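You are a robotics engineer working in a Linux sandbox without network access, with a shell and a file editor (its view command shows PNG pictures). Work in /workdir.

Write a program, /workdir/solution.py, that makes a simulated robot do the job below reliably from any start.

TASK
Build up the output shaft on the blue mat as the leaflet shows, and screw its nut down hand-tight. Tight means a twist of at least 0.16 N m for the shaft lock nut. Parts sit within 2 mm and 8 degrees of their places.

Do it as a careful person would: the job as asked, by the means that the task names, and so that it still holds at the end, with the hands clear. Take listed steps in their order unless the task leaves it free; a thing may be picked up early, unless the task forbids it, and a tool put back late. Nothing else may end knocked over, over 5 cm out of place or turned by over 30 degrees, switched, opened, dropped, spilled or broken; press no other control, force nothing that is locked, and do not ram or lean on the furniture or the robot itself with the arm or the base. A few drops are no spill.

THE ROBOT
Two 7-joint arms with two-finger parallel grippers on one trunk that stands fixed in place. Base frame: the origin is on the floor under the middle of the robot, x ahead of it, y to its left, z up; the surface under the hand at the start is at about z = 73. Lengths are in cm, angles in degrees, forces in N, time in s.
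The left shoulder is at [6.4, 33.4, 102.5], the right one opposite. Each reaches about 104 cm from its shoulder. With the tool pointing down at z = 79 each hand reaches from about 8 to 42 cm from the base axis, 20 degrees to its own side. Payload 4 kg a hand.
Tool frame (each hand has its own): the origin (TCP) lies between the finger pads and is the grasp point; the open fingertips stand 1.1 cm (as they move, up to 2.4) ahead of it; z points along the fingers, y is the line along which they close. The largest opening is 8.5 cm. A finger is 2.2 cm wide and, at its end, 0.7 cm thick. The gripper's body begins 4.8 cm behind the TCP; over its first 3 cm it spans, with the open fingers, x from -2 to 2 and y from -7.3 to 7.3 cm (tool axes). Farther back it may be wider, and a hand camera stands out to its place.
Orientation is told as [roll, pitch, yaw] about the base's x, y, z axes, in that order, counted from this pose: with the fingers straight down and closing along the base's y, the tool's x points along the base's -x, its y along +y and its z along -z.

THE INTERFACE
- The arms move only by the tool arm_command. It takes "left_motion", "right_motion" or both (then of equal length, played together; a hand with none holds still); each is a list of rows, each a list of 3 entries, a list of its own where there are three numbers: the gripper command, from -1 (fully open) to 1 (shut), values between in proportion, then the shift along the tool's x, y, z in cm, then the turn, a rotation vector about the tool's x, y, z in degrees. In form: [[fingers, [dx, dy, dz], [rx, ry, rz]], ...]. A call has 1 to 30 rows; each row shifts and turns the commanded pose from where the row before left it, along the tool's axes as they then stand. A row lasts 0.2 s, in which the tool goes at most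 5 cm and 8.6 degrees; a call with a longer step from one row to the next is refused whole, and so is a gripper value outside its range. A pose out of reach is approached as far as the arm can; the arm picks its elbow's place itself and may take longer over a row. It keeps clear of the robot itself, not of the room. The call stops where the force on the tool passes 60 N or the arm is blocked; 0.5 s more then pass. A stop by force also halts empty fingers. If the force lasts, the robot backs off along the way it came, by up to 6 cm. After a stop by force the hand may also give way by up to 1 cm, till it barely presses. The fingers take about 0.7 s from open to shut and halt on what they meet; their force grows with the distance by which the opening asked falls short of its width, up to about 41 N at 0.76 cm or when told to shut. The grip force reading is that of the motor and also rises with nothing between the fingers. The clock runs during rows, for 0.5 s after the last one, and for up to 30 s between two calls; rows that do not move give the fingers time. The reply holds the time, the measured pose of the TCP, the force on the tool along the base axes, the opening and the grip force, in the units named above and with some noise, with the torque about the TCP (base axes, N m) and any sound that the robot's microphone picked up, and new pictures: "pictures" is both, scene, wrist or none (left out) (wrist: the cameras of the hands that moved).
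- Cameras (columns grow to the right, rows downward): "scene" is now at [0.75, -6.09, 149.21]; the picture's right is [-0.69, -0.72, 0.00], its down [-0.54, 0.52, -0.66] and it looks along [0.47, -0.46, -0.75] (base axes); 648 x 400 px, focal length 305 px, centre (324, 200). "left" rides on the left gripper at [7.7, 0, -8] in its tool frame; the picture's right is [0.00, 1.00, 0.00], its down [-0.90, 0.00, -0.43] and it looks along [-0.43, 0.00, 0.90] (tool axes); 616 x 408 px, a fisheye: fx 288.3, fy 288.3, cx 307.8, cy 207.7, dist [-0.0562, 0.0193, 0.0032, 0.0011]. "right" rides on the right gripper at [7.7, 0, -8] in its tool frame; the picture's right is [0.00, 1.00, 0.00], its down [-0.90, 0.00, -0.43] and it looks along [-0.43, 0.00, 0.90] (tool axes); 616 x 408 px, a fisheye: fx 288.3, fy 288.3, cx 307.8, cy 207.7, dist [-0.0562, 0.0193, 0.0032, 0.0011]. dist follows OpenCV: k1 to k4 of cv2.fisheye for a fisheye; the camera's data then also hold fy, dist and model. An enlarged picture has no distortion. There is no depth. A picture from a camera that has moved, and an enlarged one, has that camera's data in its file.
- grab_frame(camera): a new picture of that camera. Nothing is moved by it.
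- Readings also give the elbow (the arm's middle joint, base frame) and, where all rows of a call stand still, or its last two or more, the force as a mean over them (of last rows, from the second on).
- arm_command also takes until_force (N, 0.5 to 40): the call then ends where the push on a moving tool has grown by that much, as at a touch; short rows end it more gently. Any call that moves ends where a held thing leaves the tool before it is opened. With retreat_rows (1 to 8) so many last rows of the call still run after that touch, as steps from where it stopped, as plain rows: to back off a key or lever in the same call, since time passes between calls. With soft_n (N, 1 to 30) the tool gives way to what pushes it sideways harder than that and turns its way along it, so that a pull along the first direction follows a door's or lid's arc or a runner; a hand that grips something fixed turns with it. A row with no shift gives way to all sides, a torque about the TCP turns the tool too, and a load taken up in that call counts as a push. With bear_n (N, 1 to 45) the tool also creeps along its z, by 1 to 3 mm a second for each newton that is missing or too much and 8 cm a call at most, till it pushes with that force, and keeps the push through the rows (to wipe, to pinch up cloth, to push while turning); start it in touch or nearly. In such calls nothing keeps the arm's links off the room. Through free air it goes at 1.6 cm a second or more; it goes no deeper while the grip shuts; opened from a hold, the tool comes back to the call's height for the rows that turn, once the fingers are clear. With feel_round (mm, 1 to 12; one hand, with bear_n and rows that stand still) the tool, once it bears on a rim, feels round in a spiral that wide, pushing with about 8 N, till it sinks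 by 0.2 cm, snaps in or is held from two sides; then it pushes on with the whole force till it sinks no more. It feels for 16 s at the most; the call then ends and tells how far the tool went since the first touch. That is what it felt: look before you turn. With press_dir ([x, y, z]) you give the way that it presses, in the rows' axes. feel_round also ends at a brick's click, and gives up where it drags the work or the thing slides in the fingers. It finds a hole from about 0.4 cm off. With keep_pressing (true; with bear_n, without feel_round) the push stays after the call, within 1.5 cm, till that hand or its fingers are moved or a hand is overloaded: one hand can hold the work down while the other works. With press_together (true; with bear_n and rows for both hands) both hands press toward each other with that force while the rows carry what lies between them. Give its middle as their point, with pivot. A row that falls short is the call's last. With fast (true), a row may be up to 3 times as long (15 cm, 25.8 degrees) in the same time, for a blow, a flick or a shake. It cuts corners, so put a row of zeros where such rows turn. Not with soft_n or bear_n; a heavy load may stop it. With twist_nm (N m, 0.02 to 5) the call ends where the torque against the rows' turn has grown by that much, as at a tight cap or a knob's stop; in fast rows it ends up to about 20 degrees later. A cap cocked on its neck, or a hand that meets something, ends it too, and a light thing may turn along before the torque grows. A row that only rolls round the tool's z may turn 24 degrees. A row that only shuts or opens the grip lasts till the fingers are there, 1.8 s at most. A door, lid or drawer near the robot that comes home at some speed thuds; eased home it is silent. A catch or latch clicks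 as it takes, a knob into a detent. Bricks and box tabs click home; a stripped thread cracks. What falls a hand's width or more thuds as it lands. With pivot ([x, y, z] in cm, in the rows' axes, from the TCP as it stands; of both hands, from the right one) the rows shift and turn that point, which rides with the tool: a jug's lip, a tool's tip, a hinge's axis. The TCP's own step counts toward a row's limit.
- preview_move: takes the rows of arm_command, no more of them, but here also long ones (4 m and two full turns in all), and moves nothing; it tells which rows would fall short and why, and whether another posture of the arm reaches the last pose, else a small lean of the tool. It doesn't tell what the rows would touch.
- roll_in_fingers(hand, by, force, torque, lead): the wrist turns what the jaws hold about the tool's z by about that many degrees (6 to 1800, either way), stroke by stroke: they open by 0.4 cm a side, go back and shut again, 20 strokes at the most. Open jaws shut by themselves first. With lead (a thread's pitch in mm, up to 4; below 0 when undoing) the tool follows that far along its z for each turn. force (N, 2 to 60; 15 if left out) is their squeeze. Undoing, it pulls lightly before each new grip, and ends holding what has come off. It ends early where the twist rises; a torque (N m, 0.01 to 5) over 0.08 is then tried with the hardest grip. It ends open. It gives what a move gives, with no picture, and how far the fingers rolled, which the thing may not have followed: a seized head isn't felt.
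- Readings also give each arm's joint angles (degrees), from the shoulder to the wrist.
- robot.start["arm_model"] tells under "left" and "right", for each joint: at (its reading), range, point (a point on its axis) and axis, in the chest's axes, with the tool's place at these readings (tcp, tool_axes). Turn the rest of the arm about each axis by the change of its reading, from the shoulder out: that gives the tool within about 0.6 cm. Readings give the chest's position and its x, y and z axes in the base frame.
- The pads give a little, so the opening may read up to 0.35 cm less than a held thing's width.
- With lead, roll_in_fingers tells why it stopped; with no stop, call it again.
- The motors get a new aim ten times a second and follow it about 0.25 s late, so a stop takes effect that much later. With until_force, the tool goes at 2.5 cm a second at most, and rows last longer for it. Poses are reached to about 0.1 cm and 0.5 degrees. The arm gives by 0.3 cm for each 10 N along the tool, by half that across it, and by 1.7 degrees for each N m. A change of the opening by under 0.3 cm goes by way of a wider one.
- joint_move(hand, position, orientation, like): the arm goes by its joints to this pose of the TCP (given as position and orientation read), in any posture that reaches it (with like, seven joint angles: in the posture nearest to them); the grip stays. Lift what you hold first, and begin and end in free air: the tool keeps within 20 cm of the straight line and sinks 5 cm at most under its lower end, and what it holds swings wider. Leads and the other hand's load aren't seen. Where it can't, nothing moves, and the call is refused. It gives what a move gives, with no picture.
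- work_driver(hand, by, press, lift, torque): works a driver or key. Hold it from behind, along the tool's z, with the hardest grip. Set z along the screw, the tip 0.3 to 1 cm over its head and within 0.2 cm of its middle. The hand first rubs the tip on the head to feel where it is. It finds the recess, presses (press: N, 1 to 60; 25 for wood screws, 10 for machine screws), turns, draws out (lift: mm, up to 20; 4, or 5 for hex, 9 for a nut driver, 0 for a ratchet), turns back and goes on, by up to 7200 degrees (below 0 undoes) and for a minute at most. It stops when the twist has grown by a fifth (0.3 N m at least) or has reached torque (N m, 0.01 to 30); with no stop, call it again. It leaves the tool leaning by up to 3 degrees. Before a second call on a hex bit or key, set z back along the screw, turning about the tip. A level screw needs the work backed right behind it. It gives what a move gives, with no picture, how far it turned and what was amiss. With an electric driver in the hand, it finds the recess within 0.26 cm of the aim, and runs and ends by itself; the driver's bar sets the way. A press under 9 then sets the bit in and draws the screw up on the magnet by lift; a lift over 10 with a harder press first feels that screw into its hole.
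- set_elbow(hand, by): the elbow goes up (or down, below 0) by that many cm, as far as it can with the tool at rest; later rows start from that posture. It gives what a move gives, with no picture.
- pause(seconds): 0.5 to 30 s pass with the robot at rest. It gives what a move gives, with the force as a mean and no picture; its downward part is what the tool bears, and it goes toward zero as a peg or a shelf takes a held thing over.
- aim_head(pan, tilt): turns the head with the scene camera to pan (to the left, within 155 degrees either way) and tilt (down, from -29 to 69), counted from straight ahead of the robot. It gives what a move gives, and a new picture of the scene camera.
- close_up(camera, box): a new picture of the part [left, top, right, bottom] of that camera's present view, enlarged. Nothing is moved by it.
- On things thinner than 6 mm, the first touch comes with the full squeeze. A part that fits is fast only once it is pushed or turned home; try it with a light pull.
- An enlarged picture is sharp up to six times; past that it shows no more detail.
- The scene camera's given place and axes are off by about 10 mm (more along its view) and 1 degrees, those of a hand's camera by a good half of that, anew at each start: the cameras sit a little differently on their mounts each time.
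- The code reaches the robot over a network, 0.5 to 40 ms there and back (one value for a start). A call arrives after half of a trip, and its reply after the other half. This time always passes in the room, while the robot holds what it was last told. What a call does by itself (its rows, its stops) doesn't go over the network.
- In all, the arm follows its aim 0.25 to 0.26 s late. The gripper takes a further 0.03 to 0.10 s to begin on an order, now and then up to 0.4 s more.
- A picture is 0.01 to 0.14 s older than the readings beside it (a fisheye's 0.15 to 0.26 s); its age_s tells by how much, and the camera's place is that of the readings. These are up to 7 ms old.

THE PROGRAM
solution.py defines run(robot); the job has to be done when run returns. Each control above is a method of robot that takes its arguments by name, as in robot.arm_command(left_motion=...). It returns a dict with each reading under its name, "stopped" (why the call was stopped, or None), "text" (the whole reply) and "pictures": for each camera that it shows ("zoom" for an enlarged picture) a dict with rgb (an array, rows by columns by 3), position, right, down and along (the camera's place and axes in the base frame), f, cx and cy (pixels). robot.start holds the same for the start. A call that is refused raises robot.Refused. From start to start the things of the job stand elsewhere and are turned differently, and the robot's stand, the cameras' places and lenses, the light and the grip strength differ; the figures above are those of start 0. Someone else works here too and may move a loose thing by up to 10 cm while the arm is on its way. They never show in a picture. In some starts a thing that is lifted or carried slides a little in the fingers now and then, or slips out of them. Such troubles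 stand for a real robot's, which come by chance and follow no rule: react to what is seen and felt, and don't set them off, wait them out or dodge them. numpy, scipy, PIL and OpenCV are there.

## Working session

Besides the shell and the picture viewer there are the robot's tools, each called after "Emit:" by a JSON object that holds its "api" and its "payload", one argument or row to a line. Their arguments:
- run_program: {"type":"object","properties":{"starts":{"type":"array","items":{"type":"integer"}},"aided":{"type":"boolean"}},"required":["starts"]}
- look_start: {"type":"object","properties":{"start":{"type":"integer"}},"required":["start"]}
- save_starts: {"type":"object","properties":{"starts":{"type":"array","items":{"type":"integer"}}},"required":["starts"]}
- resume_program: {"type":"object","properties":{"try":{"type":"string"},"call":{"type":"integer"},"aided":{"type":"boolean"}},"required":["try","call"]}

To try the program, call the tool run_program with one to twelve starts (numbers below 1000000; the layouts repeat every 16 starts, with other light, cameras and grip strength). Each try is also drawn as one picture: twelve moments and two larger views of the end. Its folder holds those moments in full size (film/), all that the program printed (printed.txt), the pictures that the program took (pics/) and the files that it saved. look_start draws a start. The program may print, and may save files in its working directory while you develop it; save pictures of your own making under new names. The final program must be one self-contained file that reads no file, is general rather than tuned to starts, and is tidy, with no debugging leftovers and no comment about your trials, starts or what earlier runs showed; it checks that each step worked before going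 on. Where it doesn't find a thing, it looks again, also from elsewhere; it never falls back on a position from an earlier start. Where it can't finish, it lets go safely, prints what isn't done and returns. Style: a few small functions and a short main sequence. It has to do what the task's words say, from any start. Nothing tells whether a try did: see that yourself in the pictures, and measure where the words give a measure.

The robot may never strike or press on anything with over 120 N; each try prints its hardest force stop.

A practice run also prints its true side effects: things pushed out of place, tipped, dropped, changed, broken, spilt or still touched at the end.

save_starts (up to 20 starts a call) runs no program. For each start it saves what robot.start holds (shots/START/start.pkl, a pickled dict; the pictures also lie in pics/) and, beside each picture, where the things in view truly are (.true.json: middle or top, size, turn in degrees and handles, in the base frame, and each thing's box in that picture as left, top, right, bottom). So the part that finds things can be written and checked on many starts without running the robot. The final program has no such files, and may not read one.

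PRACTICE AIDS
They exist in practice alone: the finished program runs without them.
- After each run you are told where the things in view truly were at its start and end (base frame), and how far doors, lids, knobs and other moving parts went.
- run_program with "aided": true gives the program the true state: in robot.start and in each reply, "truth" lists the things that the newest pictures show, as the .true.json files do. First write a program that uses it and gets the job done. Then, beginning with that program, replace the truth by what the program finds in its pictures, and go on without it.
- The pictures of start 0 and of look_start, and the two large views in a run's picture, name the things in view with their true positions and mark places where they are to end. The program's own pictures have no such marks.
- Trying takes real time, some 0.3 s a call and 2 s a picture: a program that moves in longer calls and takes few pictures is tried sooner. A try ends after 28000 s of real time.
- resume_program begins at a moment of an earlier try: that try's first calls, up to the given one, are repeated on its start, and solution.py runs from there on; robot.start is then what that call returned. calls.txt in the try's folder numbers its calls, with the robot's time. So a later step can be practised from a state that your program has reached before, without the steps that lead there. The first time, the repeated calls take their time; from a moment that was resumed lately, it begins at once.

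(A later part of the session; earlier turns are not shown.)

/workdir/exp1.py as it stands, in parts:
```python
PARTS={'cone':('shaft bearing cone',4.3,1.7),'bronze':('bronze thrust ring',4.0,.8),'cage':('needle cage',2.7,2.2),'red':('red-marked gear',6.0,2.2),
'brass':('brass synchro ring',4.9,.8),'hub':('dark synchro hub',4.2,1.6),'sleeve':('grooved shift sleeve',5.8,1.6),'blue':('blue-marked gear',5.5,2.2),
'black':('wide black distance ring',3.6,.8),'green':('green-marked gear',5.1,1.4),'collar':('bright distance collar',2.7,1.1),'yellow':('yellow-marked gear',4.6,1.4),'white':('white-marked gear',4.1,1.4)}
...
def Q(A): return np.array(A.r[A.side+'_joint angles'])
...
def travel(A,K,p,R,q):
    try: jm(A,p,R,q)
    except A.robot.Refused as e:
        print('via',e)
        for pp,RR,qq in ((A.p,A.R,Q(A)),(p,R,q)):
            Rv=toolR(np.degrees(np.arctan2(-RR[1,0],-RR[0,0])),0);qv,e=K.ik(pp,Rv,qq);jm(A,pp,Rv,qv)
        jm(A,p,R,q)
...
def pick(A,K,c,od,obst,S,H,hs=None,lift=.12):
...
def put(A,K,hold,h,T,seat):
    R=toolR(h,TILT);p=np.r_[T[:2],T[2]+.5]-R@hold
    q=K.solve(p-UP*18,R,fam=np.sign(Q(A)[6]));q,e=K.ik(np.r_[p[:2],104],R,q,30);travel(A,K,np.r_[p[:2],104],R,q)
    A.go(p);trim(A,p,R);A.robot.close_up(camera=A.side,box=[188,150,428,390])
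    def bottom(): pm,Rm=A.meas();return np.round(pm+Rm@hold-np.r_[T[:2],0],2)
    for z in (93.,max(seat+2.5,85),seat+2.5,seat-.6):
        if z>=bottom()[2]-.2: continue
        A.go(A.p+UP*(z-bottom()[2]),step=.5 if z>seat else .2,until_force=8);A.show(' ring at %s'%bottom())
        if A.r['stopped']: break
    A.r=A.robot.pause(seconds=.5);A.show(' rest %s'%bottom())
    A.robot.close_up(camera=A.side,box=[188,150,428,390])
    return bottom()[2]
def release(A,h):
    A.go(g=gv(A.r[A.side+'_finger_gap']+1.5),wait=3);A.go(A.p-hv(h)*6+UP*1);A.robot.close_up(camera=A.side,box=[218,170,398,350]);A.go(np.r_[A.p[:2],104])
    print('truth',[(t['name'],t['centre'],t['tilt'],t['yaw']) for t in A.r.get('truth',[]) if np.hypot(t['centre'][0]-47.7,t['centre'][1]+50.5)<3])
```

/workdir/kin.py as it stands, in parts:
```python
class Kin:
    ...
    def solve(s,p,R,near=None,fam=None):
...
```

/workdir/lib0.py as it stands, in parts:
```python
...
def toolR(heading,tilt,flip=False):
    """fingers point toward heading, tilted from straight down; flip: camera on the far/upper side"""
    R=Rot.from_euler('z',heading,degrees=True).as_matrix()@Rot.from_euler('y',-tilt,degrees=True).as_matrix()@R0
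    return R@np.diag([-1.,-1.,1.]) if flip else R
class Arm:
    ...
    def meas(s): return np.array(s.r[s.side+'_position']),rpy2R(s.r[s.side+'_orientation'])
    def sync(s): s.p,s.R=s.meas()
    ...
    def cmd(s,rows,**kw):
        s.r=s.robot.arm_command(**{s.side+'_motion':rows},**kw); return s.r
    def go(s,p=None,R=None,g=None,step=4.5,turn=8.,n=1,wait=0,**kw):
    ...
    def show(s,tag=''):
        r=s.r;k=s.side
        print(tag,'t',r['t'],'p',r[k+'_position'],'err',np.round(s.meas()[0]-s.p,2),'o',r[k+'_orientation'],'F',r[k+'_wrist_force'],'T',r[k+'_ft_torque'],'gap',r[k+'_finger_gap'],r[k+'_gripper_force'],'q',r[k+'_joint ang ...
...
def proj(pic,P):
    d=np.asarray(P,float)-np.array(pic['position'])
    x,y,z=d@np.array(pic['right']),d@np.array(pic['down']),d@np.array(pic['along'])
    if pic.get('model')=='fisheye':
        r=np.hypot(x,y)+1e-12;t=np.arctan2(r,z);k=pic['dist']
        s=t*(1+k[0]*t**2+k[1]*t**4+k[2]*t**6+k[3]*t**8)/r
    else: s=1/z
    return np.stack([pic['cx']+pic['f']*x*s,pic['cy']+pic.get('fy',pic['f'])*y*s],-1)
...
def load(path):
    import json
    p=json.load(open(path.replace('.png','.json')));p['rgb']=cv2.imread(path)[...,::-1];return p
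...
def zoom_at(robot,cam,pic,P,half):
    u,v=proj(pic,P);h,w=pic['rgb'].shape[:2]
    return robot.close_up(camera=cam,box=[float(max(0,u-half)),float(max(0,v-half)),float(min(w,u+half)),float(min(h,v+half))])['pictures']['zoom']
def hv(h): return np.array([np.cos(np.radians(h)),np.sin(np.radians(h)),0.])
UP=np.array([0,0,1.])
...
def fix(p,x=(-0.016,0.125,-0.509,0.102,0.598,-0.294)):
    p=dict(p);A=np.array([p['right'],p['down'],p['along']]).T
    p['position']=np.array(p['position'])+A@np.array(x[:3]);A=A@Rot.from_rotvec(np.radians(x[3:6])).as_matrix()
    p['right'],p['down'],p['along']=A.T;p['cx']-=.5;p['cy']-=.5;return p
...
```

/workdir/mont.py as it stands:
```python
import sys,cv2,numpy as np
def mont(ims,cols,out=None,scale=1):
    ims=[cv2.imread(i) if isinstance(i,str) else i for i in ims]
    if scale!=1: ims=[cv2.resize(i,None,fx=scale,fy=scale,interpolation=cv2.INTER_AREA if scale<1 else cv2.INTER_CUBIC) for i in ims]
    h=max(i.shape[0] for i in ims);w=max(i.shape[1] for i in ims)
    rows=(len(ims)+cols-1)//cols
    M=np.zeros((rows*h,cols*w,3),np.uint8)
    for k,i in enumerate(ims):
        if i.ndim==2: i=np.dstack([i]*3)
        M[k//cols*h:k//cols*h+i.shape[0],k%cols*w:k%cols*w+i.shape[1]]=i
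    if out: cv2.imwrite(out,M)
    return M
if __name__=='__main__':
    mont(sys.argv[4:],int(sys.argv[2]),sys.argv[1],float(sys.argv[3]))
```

```bash
cd /workdir; cut -c1-300 runs/009_start0/printed.txt | sed 's/ q \[.*//; s/ p \[[^]]*\]//' | head -90; P=runs/009_start0/pics; python3 mont.py v/a.png 4 .7 $(ls $P/*zoom.png)
```

```text
===== cone
pick heading 76 clear 1.5 score 35.0 [-33.  38. -18.  70. -31.  79. -78.]
down t 12.1 err [0.01 0.01 0.01] o [0.1, -42.1, 75.9] F [-0.4, -0.6, -0.4] T [-0.01, 0.03, 0.03] gap 5.51 0.1
shut t 14.0 err [0.02 0.   0.03] o [0.2, -42.1, 75.9] F [-0.7, -0.1, 0.6] T [-0.02, 0.01, -0.01] gap 4.31 40.5
lifted t 16.7 err [-0.08 -0.17  0.02] o [0.3, -42.0, 75.8] F [0.0, 0.8, -0.7] T [0.07, -0.02, 0.0] gap 4.31 40.6
 ring at [ 4.000e-02 -1.000e-02  9.292e+01] t 22.8 err [ 0.05 -0.01 -0.03] o [-0.1, -41.9, 30.3] F [-1.1, 0.0, -0.7] T [0.0, 0.02, 0.03] gap 4.31 40.7
 ring at [ 4.000e-02 -0.000e+00  8.501e+01] t 26.5 err [ 0.04 -0.   -0.02] o [0.0, -42.0, 29.9] F [-0.1, -0.5, -1.0] T [0.01, -0.01, 0.02] gap 4.31 40.7
 ring at [ 5.000e-02 -0.000e+00  7.844e+01] t 29.8 err [ 0.05 -0.   -0.08] o [0.0, -42.0, 29.8] F [0.6, 0.1, -1.2] T [0.0, 0.01, -0.01] gap 4.31 40.8
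STOP stopped in row 11 (right hand): the force on the tool changed by as much as was asked; the commanded pose now lies on the row's line, as far along as the tool got
 ring at [ 5.0e-02 -2.0e-02  7.7e+01] t 32.5 err [0. 0. 0.] o [0.0, -42.0, 29.9] F [0.5, 0.0, 1.0] T [0.01, -0.01, 0.02] gap 4.31 40.4
 rest [ 6.0e-02 -2.0e-02  7.7e+01] t 33.5 err [0.01 0.   0.  ] o [0.0, -42.0, 29.9] F [0.5, -0.4, 0.4] T [0.03, 0.03, 0.0] gap 4.31 40.3
truth [('shaft bearing cone', [47.8, -50.5, 77.8], 0, 97.0)]
===== bronze
pick heading 1 clear 4.2 score 35.0 [-107.   17.  -22.  105.  -41.   63.  -73.]
down t 45.5 err [-0.07  0.    0.01] o [0.0, -41.9, 1.1] F [0.7, 0.0, -0.3] T [-0.01, -0.01, 0.03] gap 5.17 0.0
shut t 47.2 err [-0.07 -0.01  0.02] o [0.0, -41.9, 1.1] F [-0.6, 0.1, 0.0] T [0.03, 0.01, 0.02] gap 4.01 40.7
lifted t 49.9 err [ 0.1   0.07 -0.06] o [0.0, -41.8, 1.0] F [-0.1, -0.1, -0.7] T [0.06, -0.01, 0.02] gap 4.01 40.1
 ring at [ 6.000e-02 -2.000e-02  9.296e+01] t 55.8 err [ 0.05 -0.03 -0.04] o [0.3, -42.2, 29.8] F [1.0, -0.8, -1.2] T [-0.01, 0.07, -0.01] gap 4.01 40.7
 ring at [1.000e-02 3.000e-02 8.514e+01] t 59.5 err [0.   0.02 0.1 ] o [0.2, -42.2, 29.8] F [0.3, 0.1, -1.2] T [0.01, -0.01, 0.01] gap 4.01 40.8
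 ring at [5.000e-02 2.000e-02 8.114e+01] t 61.6 err [0.05 0.01 0.04] o [0.2, -42.1, 29.8] F [-0.7, -0.9, 0.0] T [-0.04, 0.01, 0.01] gap 4.01 40.4
STOP stopped in row 16 (right hand): the force on the tool changed by as much as was asked; the commanded pose now lies on the row's line, as far along as the tool got
 ring at [ 3.000e-02 -1.000e-02  7.871e+01] t 65.3 err [0. 0. 0.] o [0.1, -42.2, 29.9] F [-0.6, -1.1, 0.2] T [-0.03, -0.03, 0.02] gap 4.01 40.7
 rest [ 3.000e-02 -0.000e+00  7.871e+01] t 66.3 err [0.   0.01 0.  ] o [0.2, -42.2, 29.8] F [0.9, -0.5, -0.5] T [-0.02, 0.0, -0.01] gap 4.01 41.0
truth [('shaft bearing cone', [47.8, -50.5, 77.8], 0, 97.0), ('bronze thrust ring', [47.8, -50.5, 79.1], 0, -146.0)]
===== cage
pick heading -74 clear 3.5 score 35.0 [44. 43. 21. 61. 27. 88. 75.]
down t 84.1 err [ 0.03 -0.    0.03] o [0.4, -42.0, -74.2] F [0.0, 0.0, 0.2] T [0.02, -0.01, 0.03] gap 3.88 0.0
shut t 86.0 err [ 0.03 -0.    0.03] o [0.4, -42.0, -74.2] F [-0.3, -0.1, -0.7] T [0.02, -0.03, 0.03] gap 2.63 41.0
lifted t 88.8 err [-0.11  0.03  0.04] o [-0.2, -42.0, -73.8] F [-0.1, -0.1, -1.1] T [0.0, -0.01, 0.01] gap 2.63 40.6
 ring at [1.000e-02 2.000e-02 9.305e+01] t 94.6 err [0.01 0.01 0.03] o [-0.1, -41.8, -109.8] F [0.6, 0.7, 0.1] T [0.03, -0.01, -0.04] gap 2.63 40.7
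 ring at [ 2.000e-02 -1.000e-02  8.491e+01] t 98.5 err [ 0.02 -0.02 -0.06] o [-0.1, -41.9, -109.9] F [-0.5, 0.5, -0.8] T [0.02, -0.02, 0.02] gap 2.63 40.8
 ring at [-2.000e-02  1.000e-02  8.204e+01] t 100.2 err [-0.02  0.   -0.02] o [-0.1, -41.9, -109.9] F [-0.6, 0.7, -0.5] T [-0.02, 0.01, 0.01] gap 2.63 40.0
STOP stopped in row 16 (right hand): the force on the tool changed by as much as was asked; the commanded pose now lies on the row's line, as far along as the tool got
 ring at [-2.000e-02  4.000e-02  7.952e+01] t 104.0 err [0. 0. 0.] o [0.0, -41.9, -109.9] F [-1.1, 0.2, 0.2] T [0.0, -0.04, -0.01] gap 2.63 41.1
 rest [ 4.000e-02 -2.000e-02  7.949e+01] t 105.0 err [ 0.06 -0.06 -0.03] o [0.0, -41.9, -109.9] F [0.7, 0.7, -0.7] T [-0.04, -0.01, -0.02] gap 2.63 41.2
truth [('shaft bearing cone', [47.8, -50.5, 77.8], 0, 97.0), ('bronze thrust ring', [47.8, -50.5, 79.1], 0, -146.0), ('needle cage', [47.8, -50.6, 80.6], 0, -31.0)]
===== red
pick heading -119 clear 1.3 score 28.3 [ 23.  43.  26.  60.  19. 101.  60.]
down t 116.2 err [-0.01  0.04  0.02] o [0.1, -42.0, -119.0] F [-0.2, 0.2, 0.2] T [-0.02, 0.0, 0.0] gap 7.23 0.1
shut t 118.1 err [0.01 0.04 0.04] o [0.1, -42.0, -118.9] F [0.1, -0.1, -1.3] T [0.01, 0.0, -0.01] gap 6.0 40.4
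lifted t 120.7 err [ 0.02  0.12 -0.04] o [0.0, -41.9, -118.9] F [0.3, 0.2, -2.5] T [-0.02, 0.01, -0.04] gap 6.0 40.4
 ring at [ 4.000e-02 -1.000e-02  9.298e+01] t 126.2 err [ 0.04 -0.01 -0.04] o [-0.1, -42.1, -109.9] F [-0.7, -0.3, -3.1] T [0.0, -0.01, 0.02] gap 6.0 40.3
 ring at [-4.000e-02 -7.000e-02  8.501e+01] t 129.9 err [-0.04 -0.07 -0.03] o [-0.1, -42.1, -110.0] F [-0.9, 0.4, -3.5] T [-0.01, -0.01, 0.01] gap 6.0 40.3
 ring at [-3.000e-02 -6.000e-02  8.208e+01] t 131.8 err [-0.03 -0.06  0.05] o [-0.1, -42.1, -110.0] F [-0.6, 0.6, -2.5] T [0.03, -0.01, 0.0] gap 6.0 40.7
STOP stopped in row 12 (right hand): the force on the tool changed by as much as was asked; the commanded pose now lies on the row's line, as far along as the tool got
 ring at [ 4.000e-02 -8.000e-02  8.029e+01] t 134.8 err [0. 0. 0.] o [0.0, -42.0, -110.0] F [-0.7, 0.5, -1.8] T [0.03, -0.02, 0.01] gap 6.0 40.7
 rest [ 3.000e-02 -8.000e-02  8.026e+01] t 135.8 err [-0.01  0.   -0.03] o [-0.1, -42.1, -110.0] F [-0.3, -0.2, -2.0] T [0.02, 0.03, 0.0] gap 6.0 40.7
truth [('shaft bearing cone', [47.8, -50.5, 77.8], 0, 97.0), ('bronze thrust ring', [47.8, -50.5, 79.1], 0, -147.0), ('needle cage', [47.7, -50.6, 80.6], 0, -31.0), ('red-marked gear', [47.7, -50.6, 81.3], 4, 163.0)]
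===== brass
pick heading 31 clear 4.7 score 35.0 [-102.   16.  -18.  105.  -33.   81.  -53.]
down t 151.9 err [-0.06 -0.02  0.04] o [0.2, -42.0, 31.0] F [-0.7, 0.1, -0.8] T [-0.02, 0.01, -0.01] gap 6.14 0.1
shut t 153.9 err [-0.06 -0.02  0.05] o [0.2, -42.0, 31.0] F [-0.6, 0.1, 3.1] T [0.02, 0.01, -0.04] gap 4.76 40.9
lifted t 156.5 err [-0.03  0.06  0.17] o [0.2, -41.9, 31.0] F [0.7, -0.5, 0.2] T [0.05, 0.02, 0.02] gap 4.76 40.5
 ring at [-4.000e-02 -4.000e-02  9.292e+01] t 162.2 err [-0.05 -0.03 -0.06] o [-0.4, -42.0, 30.3] F [0.1, -0.4, -1.1] T [0.02, 0.0, -0.03] gap 4.76 41.4
 ring at [-1.0e-02  5.0e-02  8.5e+01] t 165.9 err [-0.02  0.06 -0.06] o [-0.3, -42.0, 30.2] F [-0.6, 0.1, -0.8] T [-0.02, 0.01, 0.03] gap 4.76 40.2
 ring at [-4.000e-02 -1.000e-02  8.344e+01] t 167.3 err [-0.05 -0.   -0.02] o [-0.3, -42.0, 30.2] F [1.1, 0.1, -0.2] T [-0.02, -0.04, 0.03] gap 4.76 41.0
STOP stopped in row 9 (right hand): the force on the tool changed by as much as was asked; the commanded pose now lies on the row's line, as far along as the tool got
 ring at [7.000e-02 1.000e-02 8.226e+01] t 169.6 err [0. 0. 0.] o [-0.5, -42.1, 30.4] F [0.3, 0.0, -0.3] T [0.0, 0.02, -0.01] gap 4.76 40.6
 rest [0.000e+00 5.000e-02 8.229e+01] t 170.6 err [-0.05  0.03  0.03] o [0.0, -42.0, 30.0] F [0.9, -0.4, -0.2] T [0.0, -0.07, -0.03] gap 4.76 40.4
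truth [('shaft bearing cone', [47.8, -50.5, 77.8], 0, 97.0), ('bronze thrust ring', [47.8, -50.5, 79.1], 0, -147.0), ('needle cage', [47.7, -50.5, 80.6], 0, -31.0), ('red-marked gear', [47.7, -50.6, 81.3], 4, 163.0), ('brass synchro ring', [47.7, -50.6, 82.0], 4, -16.0)]
```

View /workdir/v/a.png

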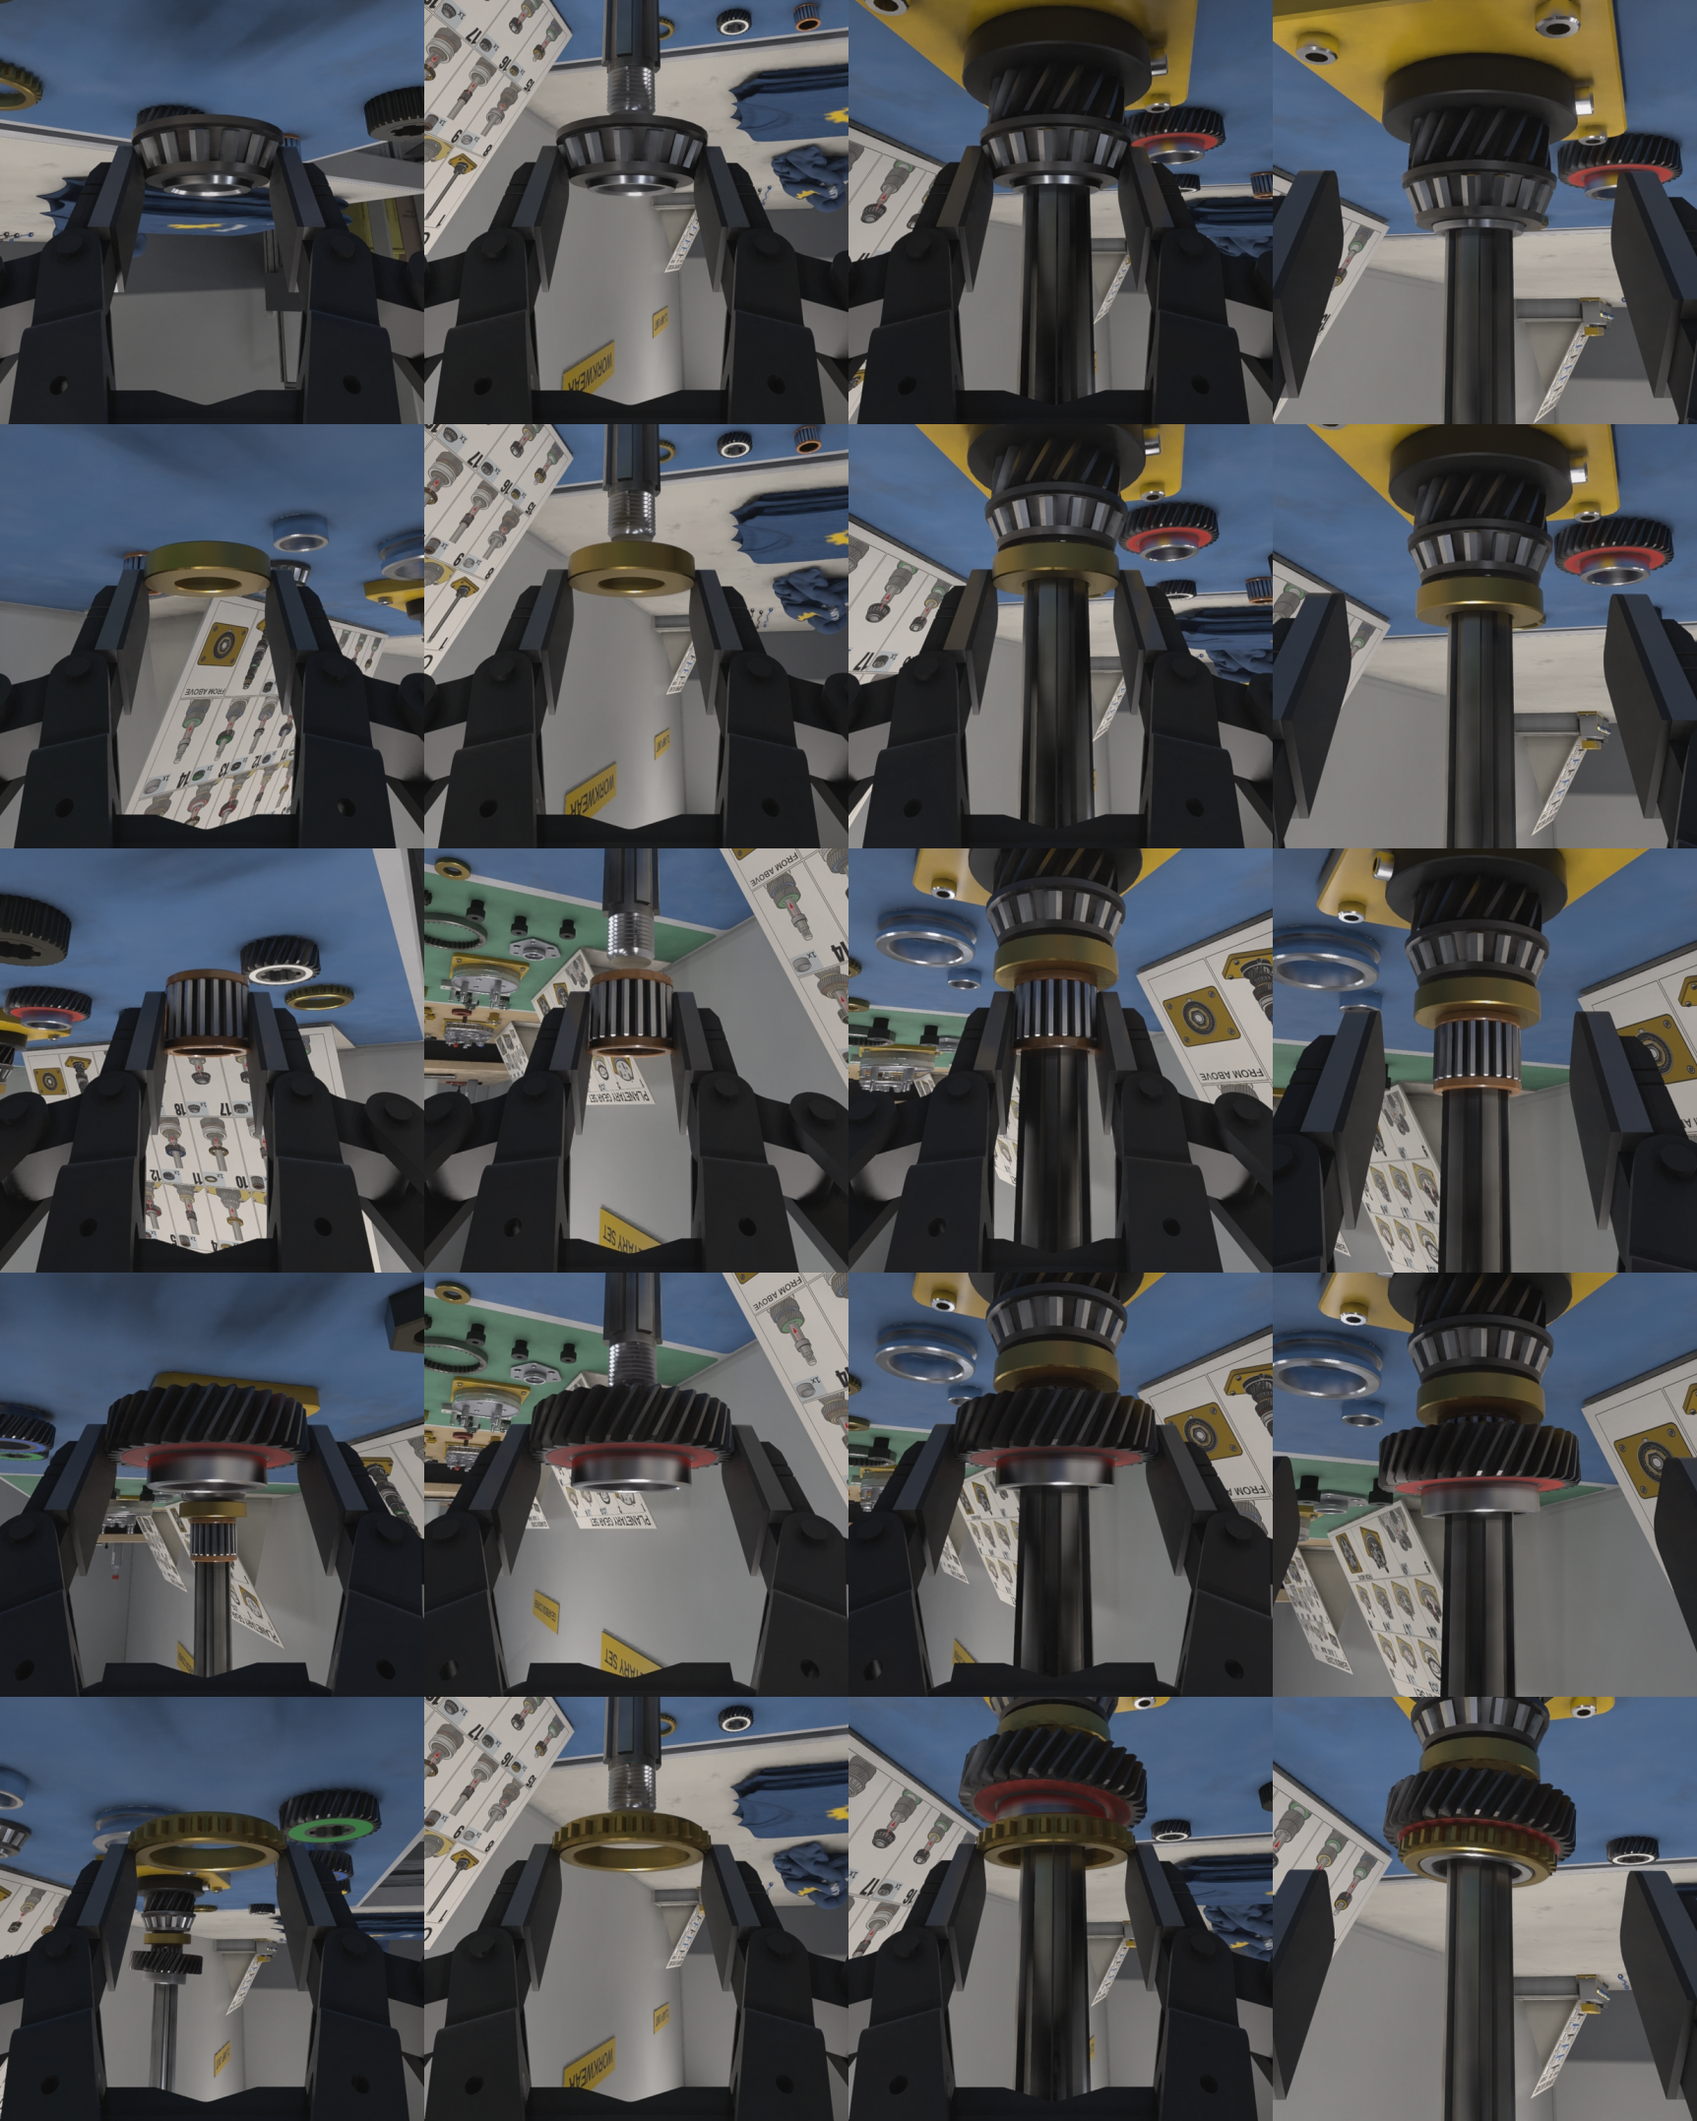

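```bash
cd /workdir; cat >> lib0.py <<'E'
def ortho(p,c,z,half,res=0.02):
    g=np.stack(np.meshgrid(np.arange(-half,half,res),np.arange(half,-half,-res)),-1)+np.array(c[:2])
    uv=proj(p,np.dstack([g,np.full(g.shape[:2],z)])).astype(np.float32)
    return cv2.remap(np.ascontiguousarray(p['rgb'][...,::-1]),uv[...,0],uv[...,1],cv2.INTER_CUBIC)
E
cat > body.py <<'E'
def run(robot):
    A=Arm(robot,'right');K=Kin(robot.start,'right');T=np.array([47.716,-50.537,95.776]);H=-44
    L=Arm(robot,'left');L.go([35,15,112])
    things=list(robot.start['truth']);seen=set()
    things.append(dict(name='nut',centre=[60.3,-43.2,73.6],foot_top_z=[73,74.2]))
    for t in things:
        if t['name'] in seen or (t['name']=='brass synchro ring' and t['centre'][0]>60): continue
        seen.add(t['name']);c=np.array(t['centre'])
        az=np.degrees(np.arctan2(c[1]+33.4,c[0]-6.4))
        h=az-70 if c[1]>-48 else az+60
        R=toolR(h,0);p=np.r_[c[:2],104]+hv(h)*5.5
        q=K.solve(p,R);travel(A,K,p,R,q)
        low=np.hypot(*(p-T)[:2])>12 and (p-T)@hv(H)<12
        if low: A.go(p-UP*14)
        A.r=robot.pause(seconds=.5)
        pic=robot.grab_frame(camera='right')['pictures']['right'];print(t['name'],low)
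        zoom_at(robot,'right',pic,c,51)
        if low: A.go(p)
E
cat lib0.py kin.py exp1.py body.py > solution.py; cat runs/009_start0/calls.txt | sed -n 80,98p
```

```text
80 122.6 s joint_move
81 123.5 s arm_command
82 124.2 s joint_move
83 124.2 s close_up
84 126.2 s arm_command
85 129.9 s arm_command
86 131.8 s arm_command
87 134.8 s arm_command
88 135.8 s pause
89 135.8 s close_up
90 137.3 s arm_command
91 138.3 s arm_command
92 138.3 s close_up
93 139.9 s arm_command
94 147.1 s joint_move
95 148.8 s arm_command
96 149.6 s joint_move
97 151.2 s arm_command
98 151.9 s joint_move
```

Emit:
{"api": "run_program", "payload": {
  "starts": [0],
  "aided": true
}}

```text
start 0: the program ran to its end; ended at 173 s after 77 calls; force stops 0; side effects: none; picture: runs/010_start0/film.png
truly, at the start (base frame, cm): shaft bearing cone middle [61.8, -34.3, 73.8], turned 142.0 degrees; bronze thrust ring middle [28.0, -70.6, 73.4], turned -176.0 degrees; needle cage middle [60.3, -19.9, 74.1], turned 5.0 degrees; red-marked gear middle [53.6, -39.2, 74.1], turned 154.0 degrees; brass synchro ring middle [25.9, -59.8, 73.4], turned -11.0 degrees; dark synchro hub middle [53.4, -25.3, 73.8], turned 172.0 degrees; grooved shift sleeve middle [36.8, -57.5, 73.8], turned 128.0 degrees; needle cage middle [40.4, -74.4, 74.1], turned -164.0 degrees; brass synchro ring middle [72.4, -32.8, 73.4], turned -133.0 degrees; blue-marked gear middle [36.1, -44.7, 74.1], turned 10.0 degrees; wide black distance ring middle [66.8, -40.1, 73.4], turned 47.0 degrees; green-marked gear middle [29.2, -50.3, 73.7], turned -45.0 degrees; bright distance collar middle [34.3, -65.8, 73.5], turned 123.0 degrees; yellow-marked gear middle [44.9, -33.7, 73.7], turned -40.0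 degrees; white-marked gear middle [65.9, -25.8, 73.7], turned 36.0 degrees; shaft bearing cone middle [42.9, -65.4, 73.8], turned 77.0 degrees
truly, at the end (base frame, cm): shaft bearing cone middle [61.8, -34.3, 73.8], turned 142.0 degrees; bronze thrust ring middle [28.0, -70.6, 73.4], turned -176.0 degrees; needle cage middle [60.3, -19.9, 74.1], turned 5.0 degrees; red-marked gear middle [53.6, -39.2, 74.1], turned 154.0 degrees; brass synchro ring middle [25.9, -59.8, 73.4], turned -11.0 degrees; dark synchro hub middle [53.4, -25.3, 73.8], turned 172.0 degrees; grooved shift sleeve middle [36.8, -57.5, 73.8], turned 128.0 degrees; needle cage middle [40.4, -74.4, 74.1], turned -164.0 degrees; brass synchro ring middle [72.4, -32.8, 73.4], turned -133.0 degrees; blue-marked gear middle [36.1, -44.7, 74.1], turned 10.0 degrees; wide black distance ring middle [66.8, -40.1, 73.4], turned 47.0 degrees; green-marked gear middle [29.2, -50.3, 73.7], turned -45.0 degrees; bright distance collar middle [34.3, -65.8, 73.5], turned 123.0 degrees; yellow-marked gear middle [44.9, -33.7, 73.7], turned -40.0 degrees; white-marked gear middle [65.9, -25.8, 73.7], turned 36.0 degrees; shaft bearing cone middle [42.9, -65.4, 73.8], turned 77.0 degrees
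shaft bearing cone True
bronze thrust ring True
needle cage True
red-marked gear False
brass synchro ring True
dark synchro hub True
grooved shift sleeve False
blue-marked gear False
wide black distance ring True
green-marked gear True
bright distance collar True
yellow-marked gear False
white-marked gear True
nut True
```

```bash
cd /workdir; cat > t_o.py <<'E'
from lib0 import *
import glob,json
from mont import mont
Z=[fix(load(f)) for f in sorted(glob.glob('runs/010_start0/pics/*zoom.png'))]
th=json.load(open('shots/0/pics/000_right.true.json'))['things'];th.append(dict(name='nut',centre=[60.3,-43.2,73.6],foot_top_z=[73,74.2],yaw=0))
seen=set();ims=[];k=0
for t in th:
    if t['name'] in seen or (t['name']=='brass synchro ring' and t['centre'][0]>60): continue
    seen.add(t['name']);im=ortho(Z[k],t['centre'],t['foot_top_z'][1],3.2,1/60);k+=1
    cv2.putText(im,t['name'][:14]+' %d'%t['yaw'],(3,14),0,.5,(255,255,255),1)
    for i in range(-6,7): cv2.line(im,(192+30*i,374),(192+30*i,384),(255,255,255),1)
    ims.append(im)
mont(ims,5,'v/a.png')
E
python3 t_o.py
```

```text
(no output)
```

View /workdir/v/a.png

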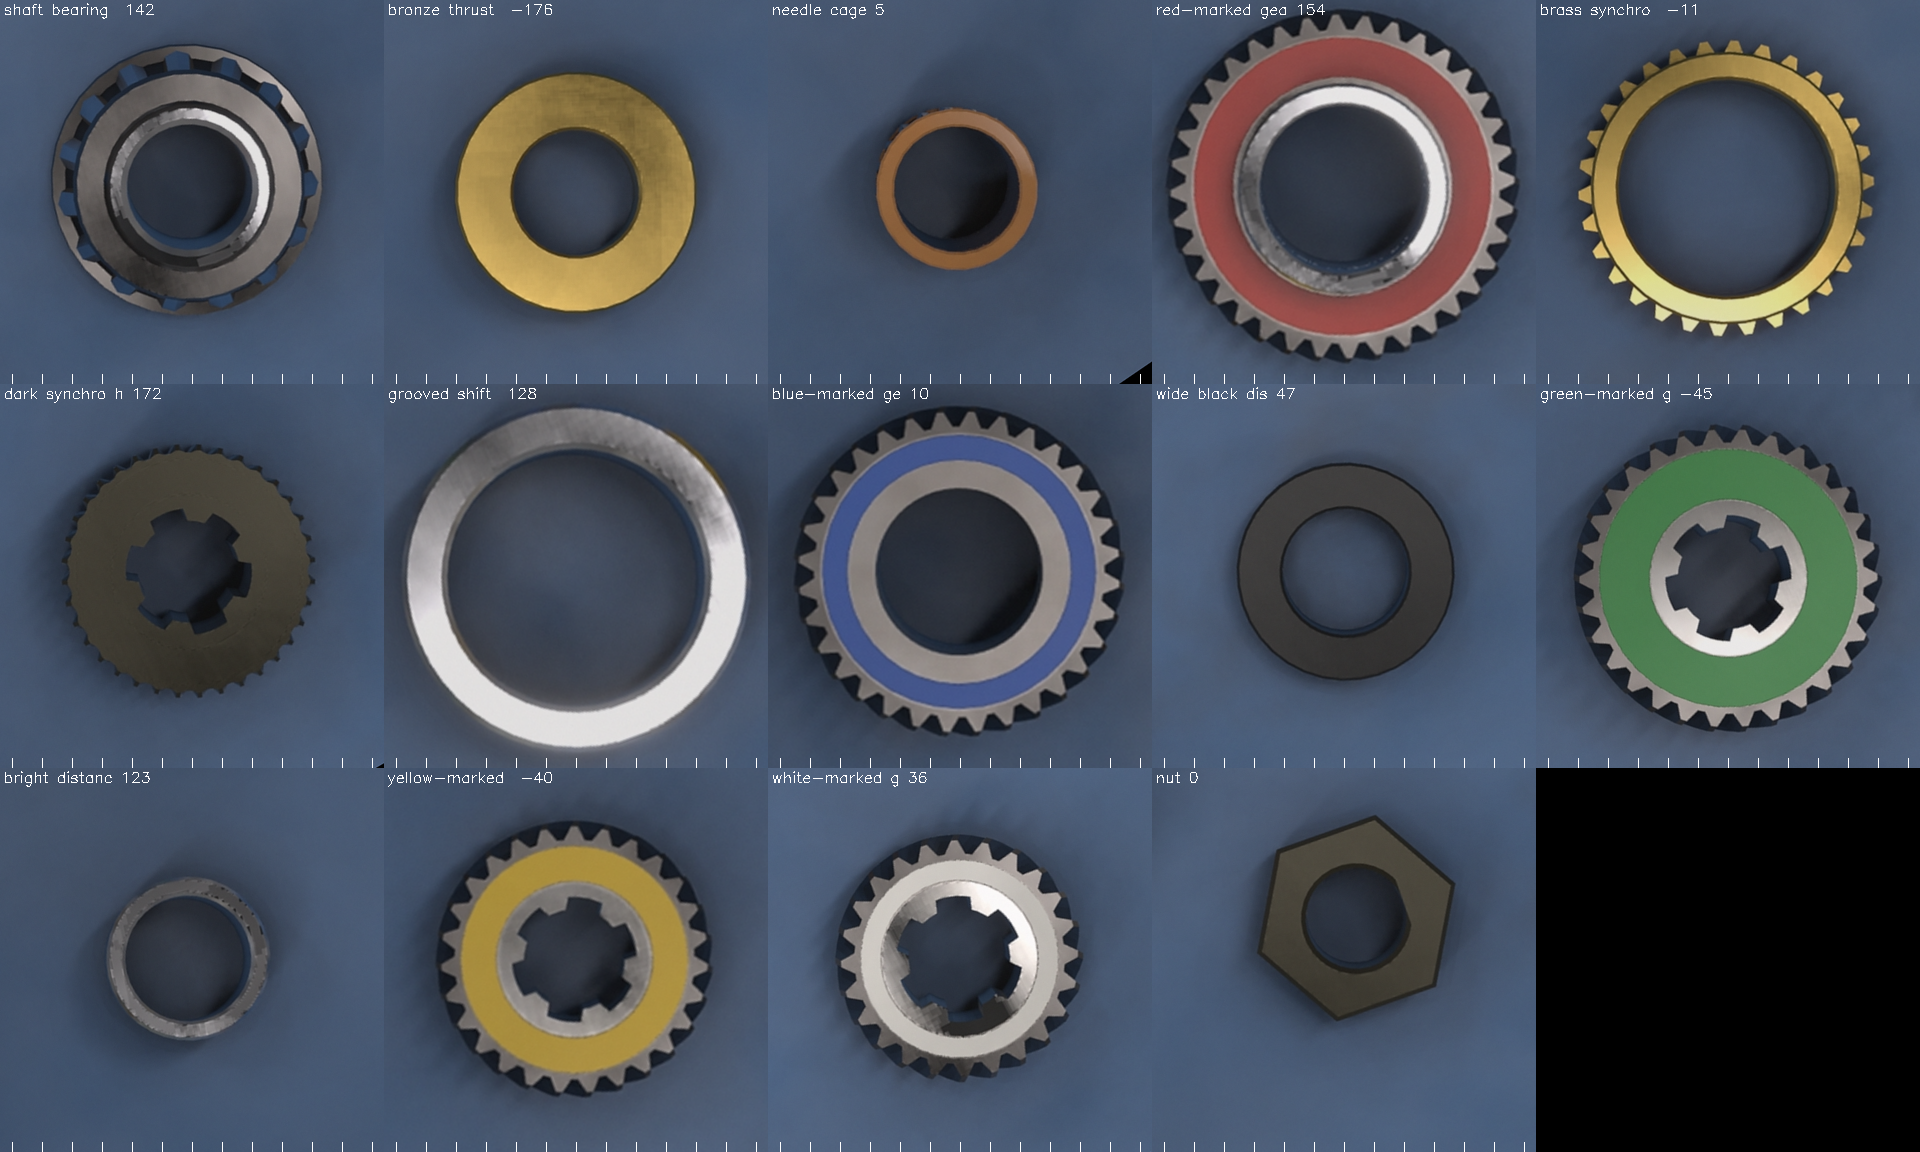

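```bash
cd /workdir; python3 - <<'E'
s=open('exp1.py').read()
s=s.replace("""    A.r=A.robot.pause(seconds=.5);A.show(' rest %s'%bottom())
""","""    for k in range(2):
        if bottom()[2]>seat+.12:
            feel(A);A.show(' felt %s'%bottom())
            if bottom()[2]>seat+.12: A.go(A.p+UP*(seat-.4-bottom()[2]),step=.5,until_force=8);A.show(' ring at %s'%bottom())
""")
s=s.replace("def bottom(): pm,Rm=A.meas();return np.round(pm+Rm@hold-np.r_[T[:2],0],2)","def bottom(): pm,Rm=A.meas();return np.round(pm+Rm@hold-np.r_[T[:2],0],2).tolist()")
s+='''
def feel(A,n=10,w=2):
    A.cmd([[1.,[0,0,0],[0,0,0]]]*3,bear_n=n,feel_round=w,press_dir=(A.R.T@-UP).tolist());A.sync()
    print('   FEEL',A.r['stopped'],[l for l in A.r['text'].split('\\n') if ': [' not in l and not l.startswith(('t:','left_','right_'))])
'''
open('exp1.py','w').write(s)
E
cat > body.py <<'E'
def run(robot):
    import json
    print(list(robot.start))
    st=pickle.load(open('/workdir/shots/0/start.pkl','rb'))
    A=Arm(robot,'right');K=Kin(st,'right');T=np.array([47.716,-50.537,95.776]);H=-44
    A.g=1.;A.show();feel(A);A.show();A.go(A.p-UP*1,step=.2,until_force=8);A.show();release(A,-110)
    things=json.load(open('/workdir/shots/0/pics/000_right.true.json'))['things'][4:]
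    for k,seat in (('brass',80.9),('hub',81.7),('sleeve',81.7),('cage',83.3),('brass',83.3),('blue',83.3)):
        nm,od,ht=PARTS[k];t=[t for t in things if t['name']==nm][0];things.remove(t)
        obst=[(*u['centre'][:2],u['size'][0]/2,u['foot_top_z'][1]) for u in things]+[(*T[:2],3,97),(*T[:2],7.5,74.6),(60.3,-43.2,1.6,74.3)]
        print('=====',k)
        hold,h1=pick(A,K,t['centre'],od,obst,T,H,lift=.75 if k=='blue' else .08)
        h=30 if Q(A)[6]<0 else -110
        if k=='hub': h+=(h1+46-t['yaw']-h+30)%60-30
        z=put(A,K,hold,h,T,seat);release(A,h)
E
cat lib0.py kin.py exp1.py body.py > solution.py
```

```text
(no output)
```

Emit:
{"api": "resume_program", "payload": {
  "try": "runs/009_start0",
  "call": 88,
  "aided": true
}}

```text
start 0: the program ran to its end; ended at 345 s after 135 calls; force stops 0; side effects: none; picture: runs/011_start0/film.png
truly, at the start (base frame, cm): shaft bearing cone middle [61.8, -34.3, 73.8], turned 142.0 degrees; bronze thrust ring middle [28.0, -70.6, 73.4], turned -176.0 degrees; needle cage middle [60.3, -19.9, 74.1], turned 5.0 degrees; red-marked gear middle [53.6, -39.2, 74.1], turned 154.0 degrees; brass synchro ring middle [25.9, -59.8, 73.4], turned -11.0 degrees; dark synchro hub middle [53.4, -25.3, 73.8], turned 172.0 degrees; grooved shift sleeve middle [36.8, -57.5, 73.8], turned 128.0 degrees; needle cage middle [40.4, -74.4, 74.1], turned -164.0 degrees; brass synchro ring middle [72.4, -32.8, 73.4], turned -133.0 degrees; blue-marked gear middle [36.1, -44.7, 74.1], turned 10.0 degrees; wide black distance ring middle [66.8, -40.1, 73.4], turned 47.0 degrees; green-marked gear middle [29.2, -50.3, 73.7], turned -45.0 degrees; bright distance collar middle [34.3, -65.8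, 73.5], turned 123.0 degrees; yellow-marked gear middle [44.9, -33.7, 73.7], turned -40.0 degrees; white-marked gear middle [65.9, -25.8, 73.7], turned 36.0 degrees; shaft bearing cone middle [42.9, -65.4, 73.8], turned 77.0 degrees
truly, at the end (base frame, cm): shaft bearing cone middle [47.8, -50.5, 77.8], turned 97.0 degrees; bronze thrust ring middle [47.8, -50.5, 79.1], turned -147.0 degrees; needle cage middle [47.7, -50.5, 80.6], turned -33.0 degrees; red-marked gear middle [47.7, -50.5, 80.6], turned 163.0 degrees; brass synchro ring middle [47.8, -50.5, 81.3], turned -13.0 degrees; dark synchro hub middle [47.7, -50.6, 82.5], turned 165.0 degrees; grooved shift sleeve middle [47.7, -50.6, 82.5], turned 127.0 degrees; needle cage middle [47.7, -50.5, 84.4], turned -135.0 degrees; brass synchro ring middle [47.7, -50.5, 83.7], turned -170.0 degrees; blue-marked gear middle [47.7, -50.5, 84.4], turned 4.0 degrees; wide black distance ring middle [66.8, -40.1, 73.4], turned 47.0 degrees; green-marked gear middle [29.2, -50.3, 73.7], turned -45.0 degrees; bright distance collar middle [34.3, -65.8, 73.5], turned 123.0 degrees; yellow-marked gear middle [44.9, -33.7, 73.7], turned -40.0 degrees; white-marked gear middle [65.9, -25.8, 73.7], turned 36.0 degrees; shaft bearing cone middle [42.9, -65.4, 73.8], turned 77.0 degrees
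13.0, 44.0, 16.3, 97.4, 32.8, 59.9, 48.6]
truth [('shaft bearing cone', [47.8, -50.5, 77.8], 0, 97.0), ('bronze thrust ring', [47.8, -50.5, 79.1], 0, -147.0), ('needle cage', [47.7, -50.5, 80.6], 0, -33.0), ('red-marked gear', [47.7, -50.5, 80.6], 0, 163.0), ('brass synchro ring', [47.8, -50.5, 81.3], 0, -13.0), ('dark synchro hub', [47.7, -50.6, 82.5], 0, 165.0), ('grooved shift sleeve', [47.7, -50.6, 82.5], 0, 127.0), ('needle cage', [47.7, -50.6, 84.4], 0, -135.0), ('brass synchro ring', [47.7, -50.6, 83.7], 0, -169.0)]
===== blue
pick heading -104 clear 0.9 score 29.0 [ 31.  13.  20. 109.  34.  80.  54.]
down t 324.0 p [36.23, -44.14, 75.95] err [ 0.    0.05 -0.03] o [-0.2, -42.1, -103.8] F [0.2, 0.0, -0.8] T [-0.01, 0.03, 0.03] gap 6.68 0.0 q [28.1, 50.3, 19.4, 123.0, 39.6, 35.8, 25.5]
shut t 325.7 p [36.23, -44.13, 75.96] err [ 0.    0.06 -0.02] o [-0.2, -42.0, -103.7] F [0.6, 0.1, -0.1] T [0.0, 0.0, -0.02] gap 5.47 40.6 q [28.1, 50.3, 19.4, 123.0, 39.6, 35.9, 25.5]
lifted t 328.3 p [36.21, -44.37, 103.87] err [-0.02 -0.18 -0.13] o [-0.2, -41.9, -103.8] F [0.9, -0.3, -2.3] T [0.01, 0.05, -0.01] gap 5.47 40.3 q [28.1, 13.2, 17.6, 109.0, 34.1, 80.2, 53.3]
 ring at [0.04, -0.03, 92.94] t 333.7 p [47.94, -50.0, 95.9] err [ 0.04 -0.02 -0.05] o [0.1, -42.2, -109.9] F [-0.5, -0.4, -1.6] T [0.03, 0.02, -0.02] gap 5.47 40.5 q [13.8, 34.5, 17.2, 92.4, 31.8, 72.0, 57.0]
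 ring at [-0.01, -0.01, 85.82] t 337.2 p [47.89, -49.98, 88.78] err [-0.01  0.   -0.03] o [0.0, -42.2, -109.8] F [0.6, 0.3, -2.2] T [-0.01, 0.0, 0.0] gap 5.47 41.1 q [13.5, 41.0, 16.7, 96.4, 32.3, 63.4, 51.1]
STOP stopped in row 16 (right hand): the force on the tool changed by as much as was asked; the commanded pose now lies on the row's line, as far along as the tool got
 ring at [0.01, 0.07, 83.32] t 341.1 p [47.91, -49.9, 86.28] err [0. 0. 0.] o [0.0, -42.2, -109.8] F [-0.4, 0.4, 0.2] T [0.02, 0.03, 0.0] gap 5.47 40.4 q [13.5, 43.6, 16.6, 97.2, 32.5, 60.7, 49.1]
truth [('shaft bearing cone', [47.8, -50.5, 77.8], 0, 97.0), ('bronze thrust ring', [47.8, -50.5, 79.1], 0, -147.0), ('needle cage', [47.7, -50.5, 80.6], 0, -33.0), ('red-marked gear', [47.7, -50.5, 80.6], 0, 163.0), ('brass synchro ring', [47.8, -50.5, 81.3], 0, -13.0), ('dark synchro hub', [47.7, -50.6, 82.5], 0, 165.0), ('grooved shift sleeve', [47.7, -50.6, 82.5], 0, 127.0), ('needle cage', [47.7, -50.5, 84.4], 0, -135.0), ('brass synchro ring', [47.7, -50.5, 83.7], 0, -170.0), ('blue-marked gear', [47.7, -50.5, 84.4], 0, 4.0)]
```

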